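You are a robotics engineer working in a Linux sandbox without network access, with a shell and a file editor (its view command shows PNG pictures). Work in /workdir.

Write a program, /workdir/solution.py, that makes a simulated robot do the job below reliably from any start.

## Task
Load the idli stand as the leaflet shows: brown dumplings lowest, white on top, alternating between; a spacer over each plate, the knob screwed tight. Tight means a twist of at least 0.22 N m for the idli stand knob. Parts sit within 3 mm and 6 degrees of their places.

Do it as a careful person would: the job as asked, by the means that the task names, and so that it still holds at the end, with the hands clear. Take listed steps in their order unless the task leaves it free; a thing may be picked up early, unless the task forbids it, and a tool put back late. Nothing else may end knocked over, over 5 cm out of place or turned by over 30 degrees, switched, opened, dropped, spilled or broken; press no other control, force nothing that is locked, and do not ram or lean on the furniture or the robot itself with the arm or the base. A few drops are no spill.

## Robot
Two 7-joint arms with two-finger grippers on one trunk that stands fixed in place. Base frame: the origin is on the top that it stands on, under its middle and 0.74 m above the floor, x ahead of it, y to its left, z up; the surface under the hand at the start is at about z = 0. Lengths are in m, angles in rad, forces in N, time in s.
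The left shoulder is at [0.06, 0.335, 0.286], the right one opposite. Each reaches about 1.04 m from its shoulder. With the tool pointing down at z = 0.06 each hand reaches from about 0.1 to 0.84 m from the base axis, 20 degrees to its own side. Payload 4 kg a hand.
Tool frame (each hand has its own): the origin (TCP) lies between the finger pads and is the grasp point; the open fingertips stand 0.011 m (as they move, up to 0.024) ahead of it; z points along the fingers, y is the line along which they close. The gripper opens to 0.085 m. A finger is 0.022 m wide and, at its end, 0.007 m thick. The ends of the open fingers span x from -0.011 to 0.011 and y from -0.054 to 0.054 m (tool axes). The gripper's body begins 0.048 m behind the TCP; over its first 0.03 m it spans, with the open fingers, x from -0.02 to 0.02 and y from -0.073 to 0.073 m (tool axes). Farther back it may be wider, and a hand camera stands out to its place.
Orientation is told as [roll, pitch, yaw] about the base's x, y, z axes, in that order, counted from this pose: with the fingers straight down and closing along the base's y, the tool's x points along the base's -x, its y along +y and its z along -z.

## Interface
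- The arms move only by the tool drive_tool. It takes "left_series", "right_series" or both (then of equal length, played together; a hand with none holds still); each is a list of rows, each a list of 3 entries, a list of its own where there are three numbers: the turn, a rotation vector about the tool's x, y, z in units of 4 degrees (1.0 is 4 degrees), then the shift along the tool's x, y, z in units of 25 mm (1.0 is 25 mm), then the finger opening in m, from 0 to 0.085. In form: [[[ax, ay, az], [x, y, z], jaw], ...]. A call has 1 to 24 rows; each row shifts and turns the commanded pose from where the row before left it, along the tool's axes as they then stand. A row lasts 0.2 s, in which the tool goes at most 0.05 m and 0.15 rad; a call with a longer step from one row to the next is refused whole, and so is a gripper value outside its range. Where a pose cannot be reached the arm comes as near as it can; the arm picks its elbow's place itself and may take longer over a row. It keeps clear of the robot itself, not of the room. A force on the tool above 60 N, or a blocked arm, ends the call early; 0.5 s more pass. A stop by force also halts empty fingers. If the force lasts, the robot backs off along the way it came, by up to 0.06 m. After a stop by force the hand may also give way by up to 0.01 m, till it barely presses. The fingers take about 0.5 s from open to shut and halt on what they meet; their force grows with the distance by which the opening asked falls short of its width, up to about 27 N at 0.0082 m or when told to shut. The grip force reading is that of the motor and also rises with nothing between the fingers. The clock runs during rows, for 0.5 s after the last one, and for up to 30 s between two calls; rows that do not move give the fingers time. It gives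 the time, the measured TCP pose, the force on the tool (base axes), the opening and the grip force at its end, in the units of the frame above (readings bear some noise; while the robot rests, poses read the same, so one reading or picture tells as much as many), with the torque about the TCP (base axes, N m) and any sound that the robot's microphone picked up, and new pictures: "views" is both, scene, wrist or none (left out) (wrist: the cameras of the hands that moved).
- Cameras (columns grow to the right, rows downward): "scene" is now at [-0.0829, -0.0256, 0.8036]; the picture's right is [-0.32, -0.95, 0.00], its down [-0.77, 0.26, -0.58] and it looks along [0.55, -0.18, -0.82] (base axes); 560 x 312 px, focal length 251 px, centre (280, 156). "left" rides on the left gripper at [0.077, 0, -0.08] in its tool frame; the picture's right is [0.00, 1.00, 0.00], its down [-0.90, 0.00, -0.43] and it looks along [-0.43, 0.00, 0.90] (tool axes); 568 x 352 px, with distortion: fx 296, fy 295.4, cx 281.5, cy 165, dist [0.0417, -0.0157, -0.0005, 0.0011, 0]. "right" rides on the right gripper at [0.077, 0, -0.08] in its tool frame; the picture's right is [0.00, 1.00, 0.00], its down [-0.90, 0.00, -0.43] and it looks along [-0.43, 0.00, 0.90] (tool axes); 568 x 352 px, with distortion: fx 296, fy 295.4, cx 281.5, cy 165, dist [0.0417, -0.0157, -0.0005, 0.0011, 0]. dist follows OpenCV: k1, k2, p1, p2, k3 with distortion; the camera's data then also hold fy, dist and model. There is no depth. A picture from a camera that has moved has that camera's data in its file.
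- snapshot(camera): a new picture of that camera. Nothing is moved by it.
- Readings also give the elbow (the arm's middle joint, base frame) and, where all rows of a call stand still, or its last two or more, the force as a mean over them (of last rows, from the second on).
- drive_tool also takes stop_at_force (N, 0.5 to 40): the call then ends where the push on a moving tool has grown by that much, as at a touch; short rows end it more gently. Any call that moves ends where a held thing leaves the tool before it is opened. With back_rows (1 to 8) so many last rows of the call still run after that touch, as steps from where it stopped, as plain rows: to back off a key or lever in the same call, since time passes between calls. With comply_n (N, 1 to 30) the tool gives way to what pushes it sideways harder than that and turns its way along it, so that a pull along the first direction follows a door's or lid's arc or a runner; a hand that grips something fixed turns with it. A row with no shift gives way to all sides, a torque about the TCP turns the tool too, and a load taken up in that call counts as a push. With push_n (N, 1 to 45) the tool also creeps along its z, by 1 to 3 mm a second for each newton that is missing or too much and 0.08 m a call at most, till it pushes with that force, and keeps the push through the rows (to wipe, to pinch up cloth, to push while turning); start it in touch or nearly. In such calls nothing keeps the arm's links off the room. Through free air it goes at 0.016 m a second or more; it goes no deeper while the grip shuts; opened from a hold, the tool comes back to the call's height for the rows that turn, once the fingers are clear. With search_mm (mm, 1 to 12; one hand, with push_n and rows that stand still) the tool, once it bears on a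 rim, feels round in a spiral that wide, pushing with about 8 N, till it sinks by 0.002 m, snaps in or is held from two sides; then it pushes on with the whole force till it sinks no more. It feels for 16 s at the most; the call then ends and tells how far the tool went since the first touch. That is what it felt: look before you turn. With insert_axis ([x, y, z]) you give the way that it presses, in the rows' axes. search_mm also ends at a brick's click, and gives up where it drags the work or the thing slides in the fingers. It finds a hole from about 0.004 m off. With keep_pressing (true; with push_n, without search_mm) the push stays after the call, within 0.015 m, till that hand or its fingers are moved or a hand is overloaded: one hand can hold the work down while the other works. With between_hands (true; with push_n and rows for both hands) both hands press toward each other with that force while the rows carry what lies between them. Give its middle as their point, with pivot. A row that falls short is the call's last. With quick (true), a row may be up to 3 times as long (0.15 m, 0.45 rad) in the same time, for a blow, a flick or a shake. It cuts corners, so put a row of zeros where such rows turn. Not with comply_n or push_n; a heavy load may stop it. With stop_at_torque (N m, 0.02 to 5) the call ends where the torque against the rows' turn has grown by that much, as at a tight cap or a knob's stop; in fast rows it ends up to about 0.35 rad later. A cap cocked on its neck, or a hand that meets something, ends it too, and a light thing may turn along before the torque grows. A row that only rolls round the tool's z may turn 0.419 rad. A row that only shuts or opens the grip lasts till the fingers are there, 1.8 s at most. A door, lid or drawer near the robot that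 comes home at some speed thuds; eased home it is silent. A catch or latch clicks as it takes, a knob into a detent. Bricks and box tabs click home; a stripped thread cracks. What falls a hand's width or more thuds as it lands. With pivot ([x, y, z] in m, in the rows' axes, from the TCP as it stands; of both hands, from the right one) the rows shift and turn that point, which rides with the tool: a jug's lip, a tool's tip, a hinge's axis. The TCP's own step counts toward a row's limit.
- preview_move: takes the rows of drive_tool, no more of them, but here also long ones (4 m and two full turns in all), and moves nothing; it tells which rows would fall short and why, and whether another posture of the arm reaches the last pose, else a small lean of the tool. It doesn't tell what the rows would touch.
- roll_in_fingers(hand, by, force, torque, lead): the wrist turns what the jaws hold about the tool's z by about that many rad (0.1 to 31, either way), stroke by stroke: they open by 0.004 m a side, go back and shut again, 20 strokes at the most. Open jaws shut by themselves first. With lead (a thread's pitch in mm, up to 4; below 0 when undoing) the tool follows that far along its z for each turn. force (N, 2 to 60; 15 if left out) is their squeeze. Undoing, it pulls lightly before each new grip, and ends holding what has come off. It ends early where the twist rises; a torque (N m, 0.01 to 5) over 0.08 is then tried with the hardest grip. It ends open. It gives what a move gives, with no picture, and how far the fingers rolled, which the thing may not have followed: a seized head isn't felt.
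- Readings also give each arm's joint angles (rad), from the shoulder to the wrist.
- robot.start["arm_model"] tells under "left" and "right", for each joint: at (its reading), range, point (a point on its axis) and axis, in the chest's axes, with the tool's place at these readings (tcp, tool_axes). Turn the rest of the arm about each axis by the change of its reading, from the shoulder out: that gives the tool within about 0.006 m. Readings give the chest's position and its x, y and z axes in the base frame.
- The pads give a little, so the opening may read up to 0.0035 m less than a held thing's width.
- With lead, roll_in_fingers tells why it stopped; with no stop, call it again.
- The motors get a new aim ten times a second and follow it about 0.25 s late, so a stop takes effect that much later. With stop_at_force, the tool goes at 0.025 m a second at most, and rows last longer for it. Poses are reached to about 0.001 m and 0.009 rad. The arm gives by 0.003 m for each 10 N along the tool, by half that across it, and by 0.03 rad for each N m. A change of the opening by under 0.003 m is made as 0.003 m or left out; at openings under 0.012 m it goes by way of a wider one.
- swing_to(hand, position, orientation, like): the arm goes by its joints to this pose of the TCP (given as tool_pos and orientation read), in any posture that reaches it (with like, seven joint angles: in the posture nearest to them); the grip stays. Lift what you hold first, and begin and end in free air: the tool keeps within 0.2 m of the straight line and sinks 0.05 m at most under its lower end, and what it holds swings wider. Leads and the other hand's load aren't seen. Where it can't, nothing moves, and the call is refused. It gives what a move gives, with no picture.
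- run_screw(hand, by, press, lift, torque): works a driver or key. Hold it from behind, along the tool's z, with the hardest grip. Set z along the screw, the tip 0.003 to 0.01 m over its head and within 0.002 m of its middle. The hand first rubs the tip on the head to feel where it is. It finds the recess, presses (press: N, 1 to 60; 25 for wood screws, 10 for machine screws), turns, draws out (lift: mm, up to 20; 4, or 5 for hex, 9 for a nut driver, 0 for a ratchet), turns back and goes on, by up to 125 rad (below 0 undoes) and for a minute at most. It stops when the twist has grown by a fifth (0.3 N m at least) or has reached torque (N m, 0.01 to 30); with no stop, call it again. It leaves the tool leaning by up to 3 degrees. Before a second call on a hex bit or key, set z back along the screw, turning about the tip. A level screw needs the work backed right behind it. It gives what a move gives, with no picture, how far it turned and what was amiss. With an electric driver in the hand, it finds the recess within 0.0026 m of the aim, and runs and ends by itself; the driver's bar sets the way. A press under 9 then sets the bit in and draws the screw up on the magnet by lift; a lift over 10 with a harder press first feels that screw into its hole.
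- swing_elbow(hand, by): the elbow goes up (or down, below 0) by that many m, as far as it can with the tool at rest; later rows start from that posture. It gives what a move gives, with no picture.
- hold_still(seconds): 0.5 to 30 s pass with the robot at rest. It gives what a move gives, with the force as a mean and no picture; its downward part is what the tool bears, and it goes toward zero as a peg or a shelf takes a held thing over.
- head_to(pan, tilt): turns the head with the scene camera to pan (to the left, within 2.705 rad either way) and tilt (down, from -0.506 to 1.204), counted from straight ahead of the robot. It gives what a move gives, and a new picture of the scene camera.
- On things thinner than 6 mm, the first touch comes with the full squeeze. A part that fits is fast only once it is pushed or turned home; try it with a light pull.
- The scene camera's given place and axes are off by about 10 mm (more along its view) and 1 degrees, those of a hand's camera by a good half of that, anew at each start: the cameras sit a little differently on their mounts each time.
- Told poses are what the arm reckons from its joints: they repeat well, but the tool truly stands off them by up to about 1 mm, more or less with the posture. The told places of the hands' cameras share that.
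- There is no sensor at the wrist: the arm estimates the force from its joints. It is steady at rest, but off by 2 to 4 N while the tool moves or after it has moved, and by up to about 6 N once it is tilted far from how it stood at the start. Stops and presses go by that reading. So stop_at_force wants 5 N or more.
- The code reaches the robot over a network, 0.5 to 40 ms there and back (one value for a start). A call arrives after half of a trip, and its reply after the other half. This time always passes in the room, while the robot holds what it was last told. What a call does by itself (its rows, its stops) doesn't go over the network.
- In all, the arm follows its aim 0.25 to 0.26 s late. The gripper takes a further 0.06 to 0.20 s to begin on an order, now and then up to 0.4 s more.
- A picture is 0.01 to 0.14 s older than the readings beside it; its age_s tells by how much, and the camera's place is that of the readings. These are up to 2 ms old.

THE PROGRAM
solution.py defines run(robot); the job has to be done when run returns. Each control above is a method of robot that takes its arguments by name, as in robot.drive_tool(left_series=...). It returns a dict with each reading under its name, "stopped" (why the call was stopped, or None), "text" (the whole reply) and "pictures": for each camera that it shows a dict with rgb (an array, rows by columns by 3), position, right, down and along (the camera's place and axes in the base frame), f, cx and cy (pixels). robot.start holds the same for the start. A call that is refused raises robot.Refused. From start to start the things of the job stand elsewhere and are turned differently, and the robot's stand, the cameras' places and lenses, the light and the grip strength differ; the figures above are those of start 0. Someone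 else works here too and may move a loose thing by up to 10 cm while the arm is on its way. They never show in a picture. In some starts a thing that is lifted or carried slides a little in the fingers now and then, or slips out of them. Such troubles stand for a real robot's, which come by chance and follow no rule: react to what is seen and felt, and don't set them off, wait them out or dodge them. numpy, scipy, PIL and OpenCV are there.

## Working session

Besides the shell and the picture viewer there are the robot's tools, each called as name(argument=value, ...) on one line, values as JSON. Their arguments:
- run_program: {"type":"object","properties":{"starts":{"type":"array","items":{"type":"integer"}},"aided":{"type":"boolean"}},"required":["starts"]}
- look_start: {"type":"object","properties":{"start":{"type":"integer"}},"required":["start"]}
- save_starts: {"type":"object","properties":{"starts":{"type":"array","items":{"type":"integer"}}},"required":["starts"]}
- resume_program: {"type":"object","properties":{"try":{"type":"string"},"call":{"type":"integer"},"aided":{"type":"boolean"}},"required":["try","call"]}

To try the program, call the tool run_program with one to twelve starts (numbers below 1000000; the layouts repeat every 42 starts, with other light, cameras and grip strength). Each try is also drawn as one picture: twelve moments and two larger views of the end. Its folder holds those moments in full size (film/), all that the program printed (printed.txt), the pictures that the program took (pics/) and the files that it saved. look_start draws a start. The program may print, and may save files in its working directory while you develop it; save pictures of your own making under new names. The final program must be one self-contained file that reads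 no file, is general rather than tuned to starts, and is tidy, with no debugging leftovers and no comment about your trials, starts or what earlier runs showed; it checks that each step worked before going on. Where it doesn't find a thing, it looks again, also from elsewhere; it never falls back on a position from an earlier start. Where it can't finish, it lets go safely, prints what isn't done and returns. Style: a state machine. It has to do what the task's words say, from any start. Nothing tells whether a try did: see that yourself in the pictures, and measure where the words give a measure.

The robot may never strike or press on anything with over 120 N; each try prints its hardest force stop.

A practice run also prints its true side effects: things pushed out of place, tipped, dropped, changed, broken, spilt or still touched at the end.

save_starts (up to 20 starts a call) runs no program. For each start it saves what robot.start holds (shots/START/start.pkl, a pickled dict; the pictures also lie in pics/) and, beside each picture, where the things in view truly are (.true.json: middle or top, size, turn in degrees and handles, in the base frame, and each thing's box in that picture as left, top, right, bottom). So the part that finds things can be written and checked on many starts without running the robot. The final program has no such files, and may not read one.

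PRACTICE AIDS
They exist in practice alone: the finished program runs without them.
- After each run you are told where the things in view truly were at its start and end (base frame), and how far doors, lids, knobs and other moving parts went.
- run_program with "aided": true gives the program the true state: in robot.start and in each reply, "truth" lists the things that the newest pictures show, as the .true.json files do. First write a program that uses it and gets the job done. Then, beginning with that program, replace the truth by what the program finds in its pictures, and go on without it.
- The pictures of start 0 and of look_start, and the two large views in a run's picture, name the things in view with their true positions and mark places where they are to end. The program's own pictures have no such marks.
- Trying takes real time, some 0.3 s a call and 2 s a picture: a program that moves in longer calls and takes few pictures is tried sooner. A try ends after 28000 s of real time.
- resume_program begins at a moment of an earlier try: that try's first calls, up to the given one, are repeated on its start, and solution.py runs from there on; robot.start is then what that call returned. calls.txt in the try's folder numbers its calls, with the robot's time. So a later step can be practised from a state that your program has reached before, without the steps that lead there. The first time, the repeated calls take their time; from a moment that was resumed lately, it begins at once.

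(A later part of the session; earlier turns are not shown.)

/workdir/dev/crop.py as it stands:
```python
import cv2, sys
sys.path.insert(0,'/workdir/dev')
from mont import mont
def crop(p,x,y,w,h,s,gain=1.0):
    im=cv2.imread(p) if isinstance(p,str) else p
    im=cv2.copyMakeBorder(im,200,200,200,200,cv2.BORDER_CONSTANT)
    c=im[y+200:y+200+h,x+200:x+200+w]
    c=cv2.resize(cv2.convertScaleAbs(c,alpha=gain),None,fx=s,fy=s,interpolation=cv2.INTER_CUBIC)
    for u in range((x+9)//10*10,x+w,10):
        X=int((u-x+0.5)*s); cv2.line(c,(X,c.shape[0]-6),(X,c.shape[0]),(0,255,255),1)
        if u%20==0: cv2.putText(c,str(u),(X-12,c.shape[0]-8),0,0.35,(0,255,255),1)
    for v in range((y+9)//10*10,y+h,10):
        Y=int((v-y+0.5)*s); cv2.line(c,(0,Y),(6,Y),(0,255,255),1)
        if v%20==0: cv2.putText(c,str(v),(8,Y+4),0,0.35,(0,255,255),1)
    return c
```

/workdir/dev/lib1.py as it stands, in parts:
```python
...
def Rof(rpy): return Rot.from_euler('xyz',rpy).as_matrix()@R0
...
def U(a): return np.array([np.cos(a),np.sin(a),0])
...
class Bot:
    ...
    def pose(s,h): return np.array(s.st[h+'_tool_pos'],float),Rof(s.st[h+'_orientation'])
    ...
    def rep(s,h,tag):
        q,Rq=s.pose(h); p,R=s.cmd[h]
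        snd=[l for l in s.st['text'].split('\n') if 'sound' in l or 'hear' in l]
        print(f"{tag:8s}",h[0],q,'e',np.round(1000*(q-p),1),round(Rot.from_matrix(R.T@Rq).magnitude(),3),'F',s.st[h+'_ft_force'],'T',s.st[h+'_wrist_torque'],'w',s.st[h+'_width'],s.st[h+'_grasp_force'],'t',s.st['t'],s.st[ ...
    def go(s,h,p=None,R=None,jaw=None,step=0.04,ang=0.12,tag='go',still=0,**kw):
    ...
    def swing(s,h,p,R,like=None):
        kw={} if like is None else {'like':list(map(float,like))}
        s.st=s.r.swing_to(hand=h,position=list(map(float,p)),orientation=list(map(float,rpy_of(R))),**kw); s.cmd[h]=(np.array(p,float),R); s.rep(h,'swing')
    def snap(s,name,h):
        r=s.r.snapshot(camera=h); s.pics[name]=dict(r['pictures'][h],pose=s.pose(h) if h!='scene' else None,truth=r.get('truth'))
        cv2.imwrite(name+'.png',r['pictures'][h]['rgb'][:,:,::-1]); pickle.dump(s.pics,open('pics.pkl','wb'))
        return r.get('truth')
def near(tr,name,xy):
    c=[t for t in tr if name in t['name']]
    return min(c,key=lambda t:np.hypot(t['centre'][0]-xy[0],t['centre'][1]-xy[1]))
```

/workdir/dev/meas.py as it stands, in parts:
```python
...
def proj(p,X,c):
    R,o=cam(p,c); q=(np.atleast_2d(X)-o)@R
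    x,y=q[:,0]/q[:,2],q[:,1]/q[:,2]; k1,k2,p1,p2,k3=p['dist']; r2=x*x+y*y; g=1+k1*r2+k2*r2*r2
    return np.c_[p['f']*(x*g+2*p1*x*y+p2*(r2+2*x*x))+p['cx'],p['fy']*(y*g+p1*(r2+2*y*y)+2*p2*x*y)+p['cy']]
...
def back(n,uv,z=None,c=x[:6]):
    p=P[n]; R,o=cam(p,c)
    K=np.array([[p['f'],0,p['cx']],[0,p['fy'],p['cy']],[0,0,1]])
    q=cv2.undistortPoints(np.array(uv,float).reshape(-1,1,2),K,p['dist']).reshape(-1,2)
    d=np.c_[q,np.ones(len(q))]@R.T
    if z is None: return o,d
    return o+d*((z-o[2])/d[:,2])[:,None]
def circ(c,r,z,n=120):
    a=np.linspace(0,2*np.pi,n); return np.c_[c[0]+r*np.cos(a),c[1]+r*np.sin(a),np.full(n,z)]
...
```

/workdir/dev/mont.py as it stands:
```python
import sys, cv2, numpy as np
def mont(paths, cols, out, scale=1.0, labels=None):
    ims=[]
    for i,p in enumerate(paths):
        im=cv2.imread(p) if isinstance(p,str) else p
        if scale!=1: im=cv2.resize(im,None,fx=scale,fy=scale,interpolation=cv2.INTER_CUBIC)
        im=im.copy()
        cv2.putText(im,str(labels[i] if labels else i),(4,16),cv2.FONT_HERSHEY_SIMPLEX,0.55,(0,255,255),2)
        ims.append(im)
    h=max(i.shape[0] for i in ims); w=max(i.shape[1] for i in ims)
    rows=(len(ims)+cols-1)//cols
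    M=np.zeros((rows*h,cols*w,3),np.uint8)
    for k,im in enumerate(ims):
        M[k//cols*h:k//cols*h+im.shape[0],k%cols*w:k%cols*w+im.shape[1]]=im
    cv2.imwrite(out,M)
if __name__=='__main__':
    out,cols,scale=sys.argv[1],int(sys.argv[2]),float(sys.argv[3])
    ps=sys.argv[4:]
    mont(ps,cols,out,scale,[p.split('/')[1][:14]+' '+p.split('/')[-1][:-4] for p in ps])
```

run_program(starts=[0], aided=true)

```text
start 0: the program ran to its end; ended at 54 s after 59 calls; force stops 0; side effects: none; picture: runs/009_start0/film.png
truly, at the start (base frame, m): idli stand foot middle [0.545, -0.067, 0.081], turned 88.0 degrees; idli plate middle [0.756, 0.053, 0.013], turned -174.0 degrees; brass spacer middle [0.355, 0.172, 0.009], turned -137.0 degrees; ragi dumpling middle [0.377, -0.033, 0.021], turned -177.0 degrees; ragi dumpling middle [0.313, -0.104, 0.021], turned -140.0 degrees; ragi dumpling middle [0.248, -0.176, 0.021], turned -103.0 degrees; ragi dumpling middle [0.174, -0.043, 0.021], turned -66.0 degrees; idli plate middle [0.763, -0.164, 0.013], turned -167.0 degrees; brass spacer middle [0.411, 0.104, 0.009], turned 79.0 degrees; ragi dumpling middle [0.384, -0.169, 0.021], turned -29.0 degrees; rice dumpling middle [0.309, -0.036, 0.021], turned 8.0 degrees; ragi dumpling middle [0.245, -0.108, 0.021], turned 45.0 degrees; rice dumpling middle [0.18, -0.179, 0.021], turned 82.0 degrees; idli plate middle [1.014, -0.105, 0.013], turned 60.0 degrees; brass spacer middle [0.567, 0.205, 0.009], turned -15.0 degrees; rice dumpling middle [0.381, -0.101, 0.021], turned 119.0 degrees
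truly, at the end (base frame, m): idli stand foot middle [0.544, -0.065, 0.081], turned 88.0 degrees; idli plate middle [0.545, -0.065, 0.035], turned -174.0 degrees; brass spacer middle [0.355, 0.172, 0.009], turned -137.0 degrees; ragi dumpling middle [0.377, -0.033, 0.021], turned -177.0 degrees; ragi dumpling middle [0.313, -0.104, 0.021], turned -140.0 degrees; ragi dumpling middle [0.248, -0.176, 0.021], turned -103.0 degrees; ragi dumpling middle [0.174, -0.043, 0.021], turned -66.0 degrees; idli plate middle [0.763, -0.164, 0.013], turned -167.0 degrees; brass spacer middle [0.411, 0.104, 0.009], turned 79.0 degrees; ragi dumpling middle [0.384, -0.169, 0.021], turned -29.0 degrees; rice dumpling middle [0.309, -0.036, 0.021], turned 8.0 degrees; ragi dumpling middle [0.245, -0.108, 0.021], turned 45.0 degrees; rice dumpling middle [0.18, -0.179, 0.021], turned 82.0 degrees; idli plate middle [1.014, -0.105, 0.013], turned 60.0 degrees; brass spacer middle [0.567, 0.205, 0.009], turned -15.0 degrees; rice dumpling middle [0.381, -0.101, 0.021], turned 119.0 degrees
0.1912] e [ 0.1 -0.9 11.2] 0.004 F [0.5, -2.0, 1.5] T [0.17, 0.25, 0.03] w 0.0209 26.6 t 38.9 stopped in row 7 (left hand): the force on the tool changed by as much as was asked; the commanded pose now lies on the row's line, as far along as the tool got 
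     (' plate', [0.545, -0.066, 0.165], 0, -174.0) ('d foot', [0.545, -0.067, 0.081], 0, 88.0)
3 0 (' plate', [0.547, -0.063, 0.178], 0, -174.0) ('d foot', [0.544, -0.065, 0.081], 0, 88.0)
go       l [ 0.5413 -0.0608  0.2022] e [-0.1  1.1 22.2] 0.004 F [0.3, 0.3, 1.5] T [0.32, 0.35, 0.04] w 0.0209 27.3 t 42.5 stopped in row 4 (left hand): the force on the tool changed by as much as was asked; the commanded pose now lies on the row's line, as far along as the tool got 
     (' plate', [0.547, -0.064, 0.176], 1, -174.0) ('d foot', [0.544, -0.065, 0.081], 0, 88.0)
0 -3 (' plate', [0.544, -0.068, 0.178], 1, -174.0) ('d foot', [0.544, -0.065, 0.081], 0, 88.0)
go       l [ 0.5387 -0.0658  0.2021] e [ 0.3 -0.9 22.1] 0.0 F [1.0, 0.5, 1.4] T [0.16, 0.34, -0.25] w 0.0209 27.1 t 45.9 stopped in row 4 (left hand): the force on the tool changed by as much as was asked; the commanded pose now lies on the row's line, as far along as the tool got 
     (' plate', [0.544, -0.069, 0.176], 1, -174.0) ('d foot', [0.544, -0.065, 0.081], 0, 88.0)
go       l [ 0.5383 -0.0616  0.191 ] e [-1.00e-01  3.00e-01  1.21e+02] 0.0 F [0.4, 0.2, 2.1] T [0.3, 0.17, 0.04] w 0.0209 26.8 t 49.4 stopped in row 5 (left hand): the force on the tool changed by as much as was asked; the commanded pose now lies on the row's line, as far along as the tool got 
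go       l [ 0.5381 -0.0614  0.1909] e [ -0.3   0.5 135.9] 0.009 F [0.6, 0.2, 2.7] T [0.3, 0.19, 0.06] w 0.0209 26.6 t 50.8 stopped in row 4 (left hand): the force on the tool changed by as much as was asked; the commanded pose now lies on the row's line, as far along as the tool got 
     (' plate', [0.544, -0.064, 0.165], 0, -174.0) ('d foot', [0.544, -0.065, 0.081], 0, 88.0)
open     l [ 0.5381 -0.0614  0.1909] e [0. 0. 0.] 0.009 F [0.0, 0.3, 1.6] T [0.37, 0.18, 0.05] w 0.0403 0.1 t 52.0  ['heard: thud']
go       l [ 0.5381 -0.0611  0.251 ] e [0.  0.3 0.1] 0.011 F [-0.5, -0.4, 0.2] T [0.33, 0.11, 0.24] w 0.0403 0.1 t 53.0  
go       l [ 0.5394 -0.0621  0.3412] e [ 1.3 -0.7  0.3] 0.009 F [-1.1, -1.3, -0.3] T [0.26, -0.1, 0.24] w 0.0403 0.1 t 54.2  
     (' plate', [0.545, -0.065, 0.035], 0, -174.0) ('d foot', [0.544, -0.065, 0.081], 0, 88.0)
[1.012, 0.318, 0.332, 1.614, 0.089, 0.545, -0.295]
```

```bash
cd /workdir; R=runs/009_start0; head -14 $R/printed.txt | sed -e "s/stopped in row.*got/FORCE/" | cut -c1-200; python3 -c "
import sys; sys.path.insert(0,'dev')
from crop import *
R='$R/'
mont([R+'r0.png',R+'h0.png',R+'p8.png'],3,'dev/m1.png',0.9)
mont([crop(R+n+'.png',241,195,80,80,4) for n in ['r0','p1','h0','i0','h1','i1','h2','h3','h5','p6']],5,'dev/m2.png',1,['r0','p1','h0','i0','h1','i1','h2','h3','h5','p6'])
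a=cv2.imread('dev/m1.png');b=cv2.imread('dev/m2.png'); w=max(a.shape[1],b.shape[1]); import numpy as np
cv2.imwrite('dev/m1.png',np.vstack([cv2.copyMakeBorder(x,0,0,0,w-x.shape[1],0) for x in (a,b)]))"
```

```text
swing    l [0.7503 0.0554 0.2998] e [-0.1 -0.7 -0.2] 0.004 F [0.1, 1.3, -0.1] T [0.08, 0.09, -0.29] w 0.0853 0.1 t 11.0  
[0.286, 0.627, -0.087, 1.236, -0.089, 0.593, 0.218]
shut     l [0.7501 0.0561 0.0397] e [-0.3  0.   1.2] 0.004 F [1.5, 0.8, 1.7] T [0.27, 0.09, -0.02] w 0.0209 26.8 t 19.4  
0 0 (' plate', [0.544, -0.067, 0.179], 0, -174.0) ('d foot', [0.545, -0.067, 0.081], 0, 88.0)
go       l [ 0.5387 -0.0635  0.1797] e [-0.7  0.4 -0.3] 0.003 F [0.4, 1.0, 1.3] T [0.21, 0.38, -0.11] w 0.0209 26.8 t 26.8  
     (' plate', [0.544, -0.067, 0.153], 0, -174.0) ('d foot', [0.545, -0.067, 0.081], 0, 88.0)
1 0 (' plate', [0.545, -0.067, 0.179], 0, -174.0) ('d foot', [0.545, -0.067, 0.081], 0, 88.0)
go       l [ 0.5396 -0.0634  0.1904] e [-0.8  0.5 10.4] 0.002 F [-0.4, -0.9, 0.2] T [0.16, 0.29, 0.24] w 0.0209 26.6 t 31.2 FORCE 
     (' plate', [0.545, -0.066, 0.164], 0, -174.0) ('d foot', [0.545, -0.067, 0.081], 0, 88.0)
2 0 (' plate', [0.547, -0.067, 0.179], 0, -174.0) ('d foot', [0.545, -0.067, 0.081], 0, 88.0)
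go       l [ 0.5413 -0.0642  0.202 ] e [-0.1 -0.3 22. ] 0.002 F [-0.2, 0.9, 1.3] T [-0.01, 0.27, 0.1] w 0.0209 26.7 t 34.8 FORCE 
     (' plate', [0.547, -0.067, 0.176], 0, -174.0) ('d foot', [0.545, -0.067, 0.081], 0, 88.0)
0 2 (' plate', [0.545, -0.065, 0.178], 0, -174.0) ('d foot', [0.545, -0.067, 0.081], 0, 88.0)
go       l [ 0.5395 -0.0628  0.1912] e [ 0.1 -0.9 11.2] 0.004 F [0.5, -2.0, 1.5] T [0.17, 0.25, 0.03] w 0.0209 26.6 t 38.9 FORCE 
```

View /workdir/dev/m1.png

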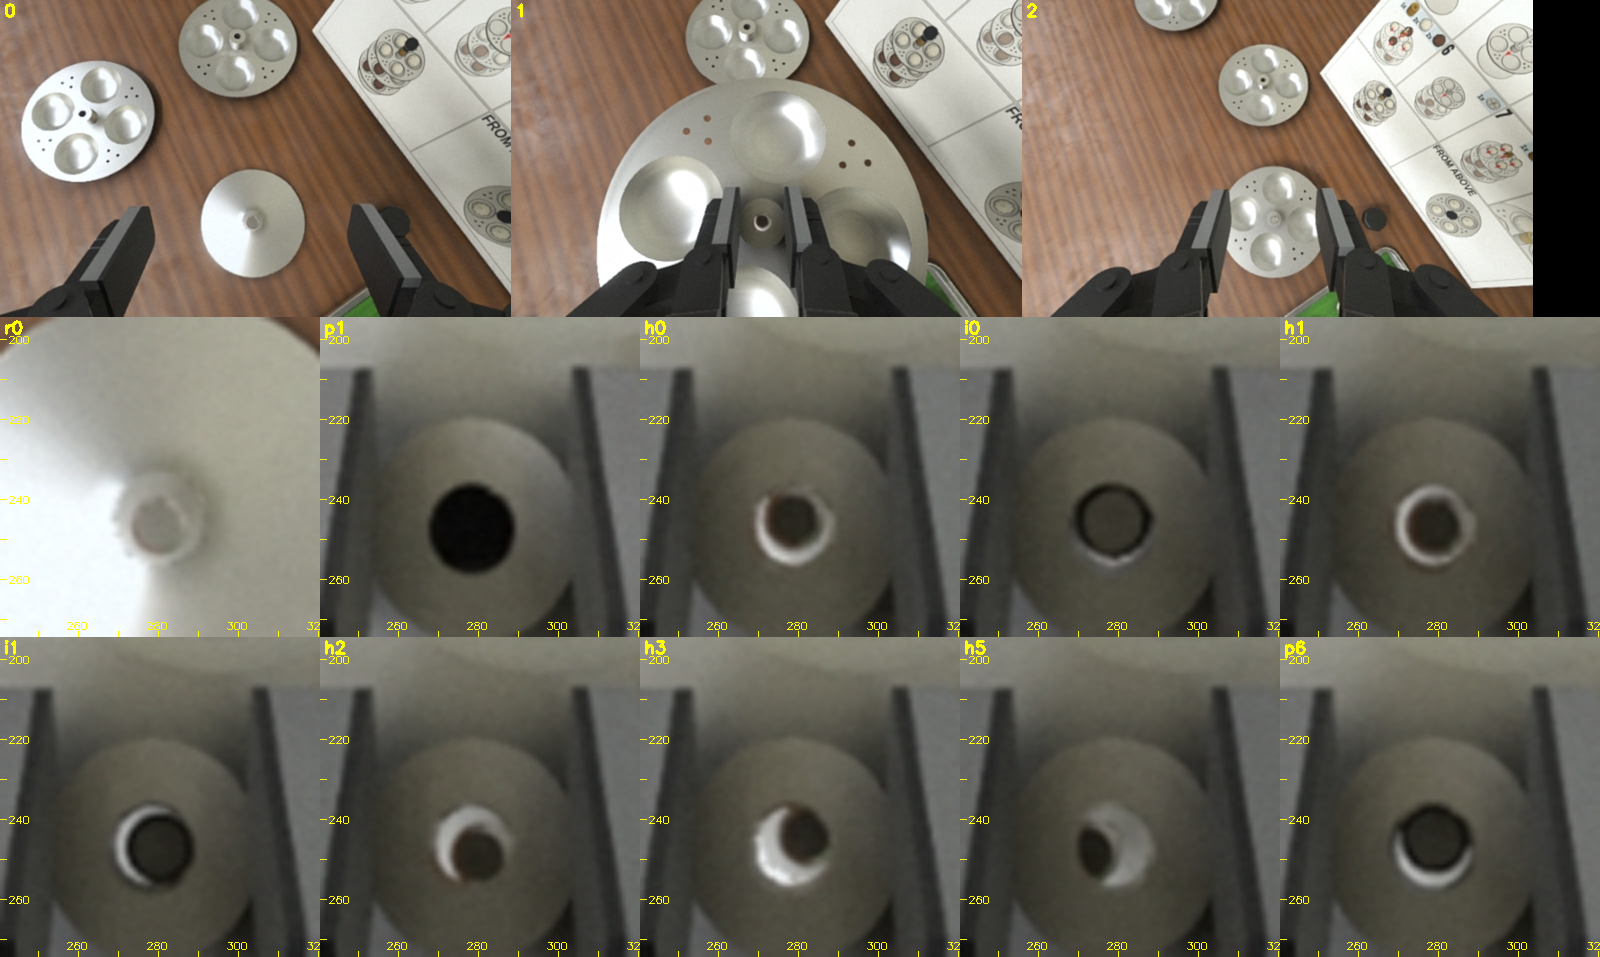

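```bash
cd /workdir; cat dev/lib1.py > solution.py; cat >> solution.py <<'E'
def short(t): return (t['name'][-6:],t['centre'],t['tilt'],t['yaw'])
def run(robot):
    b=Bot(robot); h='left'
    b.go('right',[0.35,-0.35,0.32],tag='')
    th=np.radians(40); a=-0.5; R=Rof([0,th,a+np.pi]); off=-0.0064*U(a)
    P=np.array([0.756,0.053,0]); S=np.array([0.545,-0.067,0])
    b.go(h,[0.5,0.1,0.33],tag='')
    b.swing(h,P+off+0.3*Z,R,like=[0.4,0.5,0,1.4,0,0.6,0])
    b.go(h,P+off+0.07*Z,jaw=0.04,tag='')
    b.go(h,P+off+0.0395*Z,step=0.01,stop_at_force=8,tag='')
    b.go(h,jaw=0,tag='')
    b.go(h,P+off+0.24*Z,tag='')
    b.go(h,S+off+0.24*Z,tag='')
    rng=np.random.default_rng(0); log=[]
    def rec(tag): log.append((tag,b.cmd[h][0].copy(),b.pose(h)[0],b.st['left_joint angles'],b.st['left_orientation']))
    C=S+off+0.24*Z
    for i in range(40):
        b.go(h,C+np.r_[rng.uniform(-.003,.003,2),0],tag=''); rec('r')
        if i%4==0: b.go(h,still=5,tag=''); rec('s')
    for ax in (0,1):
        for i in range(25):
            b.go(h,C+np.eye(3)[ax]*0.0002*i,tag=''); rec('ramp%d'%ax)
    for k in range(2):
        b.go(h,C+0.04*Z+np.r_[rng.uniform(-.003,.003,2),0],tag='',still=3); rec('top')
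        for i in range(12):
            b.go(h,b.cmd[h][0]-0.005*Z,step=0.003,tag=''); rec('down')
    pickle.dump(log,open('log.pkl','wb'))
    for k,(dx,dy) in enumerate([(1,0),(2,0),(0,2),(-2,-2)]):
        t=b.snap('x',h); S=np.array(near(t,'foot',S)['centre'])*[1,1,0]
        T=S+off+np.array([dx,dy,0])/1000
        b.go(h,T+0.206*Z,step=0.01,still=2,tag='')
        for j in range(3):
            b.go(h,np.r_[b.cmd[h][0][:2],0.18],step=0.003,stop_at_force=5,tag='')
            if not b.st['stopped']: break
            b.rep(h,'touch')
            b.go(h,still=2,push_n=8,search_mm=4,insert_axis=list(map(float,R.T@-Z)),tag='search'); b.cmd[h]=b.pose(h)
            print([l for l in b.st['text'].split('\n') if not l.startswith(('left_','right_','chest','head','t:'))])
            if b.pose(h)[0][2]<0.18: break
        t=b.snap(f'i{k}',h); print('    ',short(near(t,'plate',S)),short(near(t,'foot',S)))
        b.go(h,np.r_[b.cmd[h][0][:2],0.208],step=0.005,tag='')
E
```

```text
(no output)
```

run_program(starts=[0], aided=true)

```text
start 0: the program ran to its end; ended at 208 s after 160 calls; force stops 0; side effects: idli plate0 is still touched; picture: runs/010_start0/film.png
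truly, at the start (base frame, m): idli stand foot middle [0.545, -0.067, 0.081], turned 88.0 degrees; idli plate middle [0.756, 0.053, 0.013], turned -174.0 degrees; brass spacer middle [0.355, 0.172, 0.009], turned -137.0 degrees; ragi dumpling middle [0.377, -0.033, 0.021], turned -177.0 degrees; ragi dumpling middle [0.313, -0.104, 0.021], turned -140.0 degrees; ragi dumpling middle [0.248, -0.176, 0.021], turned -103.0 degrees; ragi dumpling middle [0.174, -0.043, 0.021], turned -66.0 degrees; idli plate middle [0.763, -0.164, 0.013], turned -167.0 degrees; brass spacer middle [0.411, 0.104, 0.009], turned 79.0 degrees; ragi dumpling middle [0.384, -0.169, 0.021], turned -29.0 degrees; rice dumpling middle [0.309, -0.036, 0.021], turned 8.0 degrees; ragi dumpling middle [0.245, -0.108, 0.021], turned 45.0 degrees; rice dumpling middle [0.18, -0.179, 0.021], turned 82.0 degrees; idli plate middle [1.014, -0.105, 0.013], turned 60.0 degrees; brass spacer middle [0.567, 0.205, 0.009], turned -15.0 degrees; rice dumpling middle [0.381, -0.101, 0.021], turned 119.0 degrees
truly, at the end (base frame, m): idli stand foot middle [0.545, -0.066, 0.081], turned 88.0 degrees; idli plate middle [0.545, -0.066, 0.183], turned -174.0 degrees; brass spacer middle [0.355, 0.172, 0.009], turned -137.0 degrees; ragi dumpling middle [0.377, -0.033, 0.021], turned -177.0 degrees; ragi dumpling middle [0.313, -0.104, 0.021], turned -140.0 degrees; ragi dumpling middle [0.248, -0.176, 0.021], turned -103.0 degrees; ragi dumpling middle [0.174, -0.043, 0.021], turned -66.0 degrees; idli plate middle [0.763, -0.164, 0.013], turned -167.0 degrees; brass spacer middle [0.411, 0.104, 0.009], turned 79.0 degrees; ragi dumpling middle [0.384, -0.169, 0.021], turned -29.0 degrees; rice dumpling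 middle [0.309, -0.036, 0.021], turned 8.0 degrees; ragi dumpling middle [0.245, -0.108, 0.021], turned 45.0 degrees; rice dumpling middle [0.18, -0.179, 0.021], turned 82.0 degrees; idli plate middle [1.014, -0.105, 0.013], turned 60.0 degrees; brass spacer middle [0.567, 0.205, 0.009], turned -15.0 degrees; rice dumpling middle [0.381, -0.101, 0.021], turned 119.0 degrees
 force on the tool changed by as much as was asked; the commanded pose now lies on the row's line, as far along as the tool got 
search   l [ 0.5394 -0.0632  0.1109] e [ -1.3   1.2 -80.2] 0.012 F [0.4, 0.2, -0.3] T [0.37, 0.34, 0.03] w 0.0209 26.5 t 158.5  
["left joints allow a turn about the tool's z of: [5.934, -5.236]", 'the left tool went since the first touch: [-0.0013, 0.001, -0.0801]']
     (' plate', [0.545, -0.066, 0.085], 0, -174.0) ('d foot', [0.544, -0.066, 0.081], 0, 88.0)
touch    l [ 0.5379 -0.0605  0.202 ] e [0. 0. 0.] 0.0 F [-0.8, 0.3, 1.0] T [0.34, 0.14, 0.14] w 0.0209 26.7 t 165.7 stopped in row 4 (left hand): the force on the tool changed by as much as was asked; the commanded pose now lies on the row's line, as far along as the tool got 
search   l [ 0.5386 -0.0632  0.1217] e [  0.7  -2.7 -80.3] 0.013 F [-1.0, -0.6, 0.4] T [0.46, 0.22, 0.14] w 0.0209 27.1 t 177.6  
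["left joints allow a turn about the tool's z of: [5.76, -5.236]", 'the left tool went since the first touch: [0.0006, -0.0024, -0.0803]']
     (' plate', [0.544, -0.066, 0.095], 0, -174.0) ('d foot', [0.544, -0.066, 0.081], 0, 88.0)
touch    l [ 0.5364 -0.0652  0.202 ] e [0. 0. 0.] 0.0 F [0.4, 0.4, 0.4] T [0.14, 0.16, 0.0] w 0.0209 26.9 t 184.3 stopped in row 4 (left hand): the force on the tool changed by as much as was asked; the commanded pose now lies on the row's line, as far along as the tool got 
search   l [ 0.5385 -0.062   0.1909] e [  2.1   3.2 -11.1] 0.008 F [-0.4, -0.6, 0.2] T [0.44, 0.21, 0.06] w 0.0209 26.9 t 189.7 stopped in row 3 (left hand): it sank and bears again, or is held from two sides; the commanded pose is now the measured one 
["left joints allow a turn about the tool's z of: [4.538, -4.014]", 'the left tool went since the first touch: [0.0024, 0.0032, -0.011]', 'stopped in row 3 (left hand): it sank and bears again, or is held from two sides; the commanded pose is now the measured one']
touch    l [ 0.5384 -0.0621  0.1899] e [0. 0. 0.] 0.0 F [0.8, -0.9, -1.7] T [0.49, 0.14, 0.12] w 0.0209 27.3 t 190.8 stopped in row 3 (left hand): the force on the tool changed by as much as was asked; the commanded pose now lies on the row's line, as far along as the tool got 
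search   l [ 0.5398 -0.0631  0.1107] e [  1.4  -1.  -79.2] 0.002 F [-0.8, -0.5, 1.0] T [0.4, 0.2, 0.09] w 0.0209 26.6 t 203.3  
["left joints allow a turn about the tool's z of: [5.934, -5.236]"]
     (' plate', [0.546, -0.066, 0.085], 1, -174.0) ('d foot', [0.545, -0.066, 0.081], 0, 88.0)
```

```bash
cd /workdir; R=$(ls -d runs/* | tail -1); sed -e "s/stopped in row.*got/FORCE/" $R/printed.txt | cut -c1-330 | head -24; python3 -c "
import pickle,numpy as np
L=pickle.load(open('$R/log.pkl','rb'))
c0=np.array([0.539,-0.064,0.24])
for tag in ['r','ramp0','ramp1','down']:
    print(tag,' | '.join('%.1f,%.1f>%.1f,%.1f'%(*(1000*(c-c0))[:2],*(1000*(m-c0))[:2])+('s' if t=='s' else '') for t,c,m,q,o in L if t==tag or (tag=='r' and t=='s') or (tag=='down' and t=='top')))
"
```

```text
swing    l [0.7503 0.0554 0.2998] e [-0.1 -0.7 -0.2] 0.004 F [0.1, 1.3, -0.1] T [0.08, 0.09, -0.29] w 0.0853 0.1 t 11.0  
touch    l [ 0.5394 -0.0632  0.1913] e [0. 0. 0.] 0.0 F [-0.5, 0.2, 3.5] T [0.11, 0.42, -0.06] w 0.0209 26.9 t 132.3 FORCE 
search   l [ 0.5396 -0.0635  0.1111] e [  0.2  -0.3 -80.2] 0.009 F [0.7, 0.9, -0.5] T [0.12, 0.25, -0.19] w 0.0209 26.9 t 140.8  
["left joints allow a turn about the tool's z of: [5.76, -4.363]", 'the left tool went since the first touch: [0.0005, -0.0005, -0.08]']
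     (' plate', [0.545, -0.066, 0.084], 0, -174.0) ('d foot', [0.545, -0.067, 0.081], 0, 88.0)
touch    l [ 0.5407 -0.0644  0.1911] e [0. 0. 0.] 0.0 F [-1.7, 1.5, 0.7] T [0.12, -0.1, 0.16] w 0.0209 26.7 t 148.6 FORCE 
search   l [ 0.5394 -0.0632  0.1109] e [ -1.3   1.2 -80.2] 0.012 F [0.4, 0.2, -0.3] T [0.37, 0.34, 0.03] w 0.0209 26.5 t 158.5  
["left joints allow a turn about the tool's z of: [5.934, -5.236]", 'the left tool went since the first touch: [-0.0013, 0.001, -0.0801]']
     (' plate', [0.545, -0.066, 0.085], 0, -174.0) ('d foot', [0.544, -0.066, 0.081], 0, 88.0)
touch    l [ 0.5379 -0.0605  0.202 ] e [0. 0. 0.] 0.0 F [-0.8, 0.3, 1.0] T [0.34, 0.14, 0.14] w 0.0209 26.7 t 165.7 FORCE 
search   l [ 0.5386 -0.0632  0.1217] e [  0.7  -2.7 -80.3] 0.013 F [-1.0, -0.6, 0.4] T [0.46, 0.22, 0.14] w 0.0209 27.1 t 177.6  
["left joints allow a turn about the tool's z of: [5.76, -5.236]", 'the left tool went since the first touch: [0.0006, -0.0024, -0.0803]']
     (' plate', [0.544, -0.066, 0.095], 0, -174.0) ('d foot', [0.544, -0.066, 0.081], 0, 88.0)
touch    l [ 0.5364 -0.0652  0.202 ] e [0. 0. 0.] 0.0 F [0.4, 0.4, 0.4] T [0.14, 0.16, 0.0] w 0.0209 26.9 t 184.3 FORCE 
search   l [ 0.5385 -0.062   0.1909] e [  2.1   3.2 -11.1] 0.008 F [-0.4, -0.6, 0.2] T [0.44, 0.21, 0.06] w 0.0209 26.9 t 189.7 stopped in row 3 (left hand): it sank and bears again, or is held from two sides; the commanded pose is now the measured one 
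["left joints allow a turn about the tool's z of: [4.538, -4.014]", 'the left tool went since the first touch: [0.0024, 0.0032, -0.011]', 'stopped in row 3 (left hand): it sank and bears again, or is held from two sides; the commanded pose is now the measured one']
touch    l [ 0.5384 -0.0621  0.1899] e [0. 0. 0.] 0.0 F [0.8, -0.9, -1.7] T [0.49, 0.14, 0.12] w 0.0209 27.3 t 190.8 FORCE 
search   l [ 0.5398 -0.0631  0.1107] e [  1.4  -1.  -79.2] 0.002 F [-0.8, -0.5, 1.0] T [0.4, 0.2, 0.09] w 0.0209 26.6 t 203.3  
["left joints allow a turn about the tool's z of: [5.934, -5.236]"]
     (' plate', [0.546, -0.066, 0.085], 1, -174.0) ('d foot', [0.545, -0.066, 0.081], 0, 88.0)
r 1.2,-1.3>1.4,-1.4 | 1.2,-1.3>1.4,-1.3s | -2.4,-2.8>-2.0,-2.2 | 2.3,2.5>2.4,2.4 | 1.0,1.4>1.2,1.4 | 0.6,2.7>1.4,2.4 | 0.6,2.7>1.4,2.4s | 2.3,-2.9>2.8,-3.0 | 2.5,-2.7>2.8,-2.7 | 1.8,-1.9>1.8,-2.5 | 2.6,0.3>3.0,0.0 | 2.6,0.3>2.9,-0.1s | -0.8,-0.4>-0.9,-0.7 | -2.4,-2.2>-2.1,-2.4 | 1.4,1.0>1.5,0.9 | 1.1,-0.6>1.3,-0.6 | 1.1,-0.6>1.4,-0.7s | 3.4,3.0>3.4,2.9 | 1.5,1.0>2.1,0.8 | 1.5,-0.6>1.1,-0.9 | -1.8,1.4>-1.7,1.4 | -1.8,1.4>-1.7,1.4s | 0.5,-1.1>1.5,-0.9 | 0.3,2.4>0.8,2.2 | 3.0,-0.8>3.3,-0.8 | 0.8,-1.0>0.7,-1.3 | 0.8,-1.0>1.0,-1.2s | 0.9,-0.9>1.0,-1.2 | -0.3,2.4>0.4,1.9 | -1.3,0.8>-1.0,1.2 | -2.1,2.1>-2.1,1.4 | -2.1,2.1>-1.9,1.4s | 2.1,-1.5>3.0,-1.6 | 2.6,-2.6>2.6,-2.6 | -0.6,-2.0>-0.6,-2.6 | 0.1,1.8>0.0,1.6 | 0.1,1.8>0.0,1.5s | -1.2,-2.6>-1.2,-2.5 | -0.2,-1.7>0.1,-2.0 | -2.1,0.6>-1.4,0.3 | -0.8,1.1>-0.2,0.4 | -0.8,1.1>-0.6,0.7s | -1.4,2.7>-1.3,2.2 | -0.4,-2.3>-0.1,-3.1 | 1.2,2.6>1.7,2.1 | 0.0,2.8>0.4,2.8 | 0.0,2.8>0.5,2.8s | 0.4,-0.4>0.5,-0.7 | 1.1,3.0>1.2,2.4 | 3.1,-0.2>2.8,-0.5
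ramp0 0.4,0.1>0.8,0.4 | 0.6,0.1>0.9,0.3 | 0.8,0.1>0.8,0.3 | 1.0,0.1>0.9,0.3 | 1.2,0.1>0.9,0.3 | 1.4,0.1>0.8,0.3 | 1.6,0.1>1.9,0.0 | 1.8,0.1>1.9,0.0 | 2.0,0.1>1.9,0.0 | 2.2,0.1>1.9,0.0 | 2.4,0.1>1.9,0.0 | 2.6,0.1>1.9,0.0 | 2.8,0.1>1.9,0.0 | 3.0,0.1>2.7,0.2 | 3.2,0.1>2.8,0.5 | 3.4,0.1>2.8,0.5 | 3.6,0.1>2.8,0.5 | 3.8,0.1>3.7,0.2 | 4.0,0.1>3.8,0.2 | 4.2,0.1>3.8,0.2 | 4.4,0.1>3.8,0.2 | 4.6,0.1>3.8,0.2 | 4.8,0.1>3.8,0.2 | 5.0,0.1>4.7,-0.1 | 5.2,0.1>4.6,-0.1
ramp1 0.4,0.1>-0.3,0.9 | 0.4,0.3>-0.2,0.7 | 0.4,0.5>-0.2,0.7 | 0.4,0.7>-0.2,0.7 | 0.4,0.9>-0.2,0.7 | 0.4,1.1>-0.2,0.7 | 0.4,1.3>0.0,1.9 | 0.4,1.5>0.0,1.8 | 0.4,1.7>0.1,1.8 | 0.4,1.9>-0.9,2.2 | 0.4,2.1>-0.4,3.2 | 0.4,2.3>-0.4,3.1 | 0.4,2.5>-0.4,3.1 | 0.4,2.7>-0.4,3.1 | 0.4,2.9>-0.4,3.1 | 0.4,3.1>0.0,3.9 | 0.4,3.3>-0.1,3.9 | 0.4,3.5>0.0,3.9 | 0.4,3.7>-0.3,4.7 | 0.4,3.9>-0.3,4.5 | 0.4,4.1>-0.3,4.5 | 0.4,4.3>-1.0,5.9 | 0.4,4.5>-0.9,5.7 | 0.4,4.7>-0.9,5.7 | 0.4,4.9>-0.9,5.7
down 1.9,0.1>1.3,1.0 | 1.9,0.1>1.0,1.2 | 1.9,0.1>1.2,1.3 | 1.9,0.1>0.9,1.4 | 1.9,0.1>0.9,0.9 | 1.9,0.1>1.2,1.2 | 1.9,0.1>1.0,1.3 | 1.9,0.1>1.1,1.3 | 1.9,0.1>0.9,1.1 | 1.9,0.1>0.8,1.5 | 1.9,0.1>0.9,1.2 | 1.9,0.1>0.9,1.5 | 1.9,0.1>1.2,1.3 | 0.6,1.8>-0.4,2.9 | 0.6,1.8>-0.7,2.9 | 0.6,1.8>-0.3,2.8 | 0.6,1.8>-0.5,2.8 | 0.6,1.8>-0.4,2.7 | 0.6,1.8>-0.2,2.5 | 0.6,1.8>-0.6,2.8 | 0.6,1.8>-0.4,2.8 | 0.6,1.8>-0.5,2.9 | 0.6,1.8>-0.4,3.0 | 0.6,1.8>-1.0,2.8 | 0.6,1.8>-0.9,2.7 | 0.6,1.8>-0.4,2.9
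```

```bash
cd /workdir; cat > dev/meas2.py <<'E'
import sys,io,contextlib
sys.path.insert(0,'dev')
with contextlib.redirect_stdout(io.StringIO()): from meas import *
c=x[:6]
def side(n,uv,axis):
    # (radius along picture, height) of pixels on the vertical plane through axis facing the camera
    o,d=back(n,uv); h=np.r_[axis-o[:2],0]; h/=np.linalg.norm(h)
    t=((np.r_[axis,0]-o)@h)/(d@h); X=o+d*t[:,None]; s=np.array([-h[1],h[0],0])
    return np.c_[(X-np.r_[axis,0])@s,X[:,2]].round(4)
# silhouette fits
def outline(n,seed,col,tol):
    im=P[n]['rgb'].astype(float); m=col(im).astype(np.uint8)
    k,l=cv2.connectedComponents(m); m=(l==l[seed[1],seed[0]]).astype(np.uint8)
    return max(cv2.findContours(m,cv2.RETR_EXTERNAL,cv2.CHAIN_APPROX_NONE)[0],key=len)[:,0].astype(float)
A=np.linspace(0,2*np.pi,48,endpoint=False); N=np.c_[np.cos(A),np.sin(A)]
def sup(n,xy,prof,c):
    X=np.vstack([circ(xy,r,z,60) for r,z in prof]); return (proj(P[n],X,c)@N.T).max(0)
white=lambda im:(im[...,2]>0.68*im[...,1])&(im[...,0]>0.85*im[...,1])&(im[...,0]<1.15*im[...,1])
obs=[('dump_top',outline('dump_top',(215,185),white,0)),('tray',outline('tray',(279,186),white,0))]
o2=np.array([[170,70]])+(np.array([[218,824],[150,850],[100,905],[78,955],[82,1000],[120,1055],[185,1110],[243,1160],[300,1120],[370,1075],[415,1030],[432,985],[420,920],[380,865],[320,833],[260,821]])-[0,800])/5-0.5
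obs.append(('dump_side',o2))
zs=0.004+np.array([0,0.003,0.007,0.011,0.015,0.020,0.025,0.033])
def f(p): return np.concatenate([sup(n,p[:2],zip(np.r_[p[2:],0.0003],zs),c)-(o@N.T).max(0)-(0.4 if n!='dump_side' else 0) for n,o in obs]+[np.diff(p[2:],2)*100])
s=least_squares(f,np.r_[0.381,-0.101,0.011,0.015,0.018,0.0185,0.018,0.015,0.01],x_scale=0.001); print('dumpling',s.x.round(4),np.sqrt(np.mean(s.fun**2)))
print('knob top centre from tray/dump_side/right cam')
kn=back('knob_top',[[262,106]],0.03,np.zeros(6))[0]; print(kn)
print('dump_side knob',side('dump_side',[[104,156],[133,157],[90,173],[139,177],[86,183],[136,188],[111,186],[119,149]],kn[:2]+[0,0]))
print('knob_side',side('knob_side',[[236,22],[281,26],[215,50],[297,50],[213,72],[297,82],[255,75]],kn[:2]))
for z in (0.028,0.030,0.032): print(z,back('knob_top',[[262,107],[233,106],[292,106]],z,np.zeros(6)).round(4)[:,:2].tolist(),back('knob_side',[[255,76],[213,74],[297,78]],z,np.zeros(6)).round(4)[:,:2].tolist())
for z in (0.002,0.004): 
    print('foot',z,back('rod_top2',[[209,70],[349,70],[279,141]],z).round(4)[:,:2].tolist(),back('tray',[[255,303],[363,303],[309,265],[309,342]],z).round(4)[:,:2].tolist())
print('plate',np.linalg.norm(back('plate_top',(np.array([[57,450],[997,450],[527,53],[527,866]])+[300,0])/3-0.5,0.012)[:,:2]-x[6:8],axis=1))
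print('well',np.linalg.norm(back('plate_top',(np.array([[828,225],[600,485],[165,290],[455,500]])+[300,0])/3-0.5,0.012)[:,:2]-x[6:8],axis=1))
E
python3 dev/meas2.py
cat > dev/col.py <<'E'
import pickle,json,numpy as np,cv2,sys
def pj(p,X):
    q=(np.atleast_2d(X)-p['position'])@np.array([p['right'],p['down'],p['along']]).T
    x,y=q[:,0]/q[:,2],q[:,1]/q[:,2]; k1,k2,p1,p2,k3=p['dist']; r2=x*x+y*y; g=1+k1*r2+k2*r2*r2
    return np.c_[p['f']*x*g+p['cx'],p['fy']*y*g+p['cy']]
M=np.full((800,1000,3),30,np.uint8); cols={'idli plate':(200,200,200),'idli stand foot':(255,200,100),'brass spacer':(0,255,255),'ragi dumpling':(200,0,200),'rice dumpling':(255,255,255),'wood':(0,80,255),'green':(0,255,0)}
def put(c,n):
    c=np.maximum(np.array(c,float),1); a,b=np.log(c[0]/c[1]),np.log(c[1]/c[2]); cv2.circle(M,(int(500+a*450),int(700-b*330)),2,cols[n],-1)
for s in range(30):
    st=pickle.load(open(f'shots/{s}/start.pkl','rb'))
    for h in('left','right'):
        p=st['pictures'][h]; im=cv2.blur(p['rgb'],(2,2))
        for t in json.load(open(f'shots/{s}/pics/000_{h}.true.json'))['things']:
            if 'box' not in t: continue
            c=np.array(t['centre']); n=t['name']
            r,z={'idli plate':(0.07,0.012),'idli stand foot':(0.04,0.006),'brass spacer':(0.0075,0.018)}.get(n,(0.005,0.025))
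            for a in (0,1.57,3.14,4.7):
                for (rr,zz,nn) in [(r,z,n)]+([(0.035,0,'wood')] if 'spacer' in n else [])+([(0.03,0.004,'green')] if 'rice' in n else []):
                    u,v=pj(p,[c[0]+rr*np.cos(a),c[1]+rr*np.sin(a),zz])[0].round().astype(int)
                    if 0<=u<568 and 0<=v<225: put(im[v,u],nn)
for a in np.arange(-1,1.1,0.2): cv2.putText(M,'%.1f'%a,(int(500+a*450)-12,790),0,0.4,(255,255,255))
for b in np.arange(-0.2,2.1,0.2): cv2.putText(M,'%.1f'%b,(2,int(700-b*330)+4),0,0.4,(255,255,255))
cv2.imwrite('dev/m1.png',M)
E
python3 dev/col.py
```

```text
dumpling [ 0.4414 -0.0813  0.1198  0.1104  0.0994  0.088   0.0733  0.0465 -0.0039] 106.93106443739319
knob top centre from tray/dump_side/right cam
[ 0.46721318 -0.20113047  0.03      ]
dump_side knob [[-0.0095  0.0052]
 [ 0.0106  0.0011]
 [-0.0154  0.0212]
 [ 0.0181  0.0177]
 [-0.016   0.0296]
 [ 0.0176  0.0274]
 [ 0.0002  0.0289]
 [-0.0007 -0.0035]]
knob_side [[-0.0092 -0.0048]
 [ 0.0116 -0.0047]
 [-0.0172  0.013 ]
 [ 0.0187  0.0093]
 [-0.0171  0.025 ]
 [ 0.0182  0.0273]
 [ 0.0003  0.025 ]]
0.028 [[0.4683, -0.2013], [0.4677, -0.2183], [0.4677, -0.1836]] [[0.4662, -0.202], [0.4651, -0.219], [0.4673, -0.1847]]
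0.03 [[0.4678, -0.2011], [0.4672, -0.218], [0.4672, -0.1837]] [[0.4639, -0.2018], [0.4628, -0.2183], [0.465, -0.1849]]
0.032 [[0.4673, -0.201], [0.4667, -0.2177], [0.4667, -0.1837]] [[0.4616, -0.2015], [0.4606, -0.2177], [0.4627, -0.1851]]
foot 0.002 [[0.5424, -0.1286], [0.543, -0.0044], [0.6074, -0.067]] [[0.5439, -0.1282], [0.5443, -0.0039], [0.4868, -0.0683], [0.6128, -0.0634]]
foot 0.004 [[0.5424, -0.1281], [0.543, -0.0048], [0.6069, -0.0669]] [[0.5415, -0.128], [0.5418, -0.0047], [0.4848, -0.0686], [0.6098, -0.0637]]
plate [0.08203395 0.08180834 0.08110995 0.08278413]
well [0.07353123 0.01890231 0.07380228 0.01724223]
```

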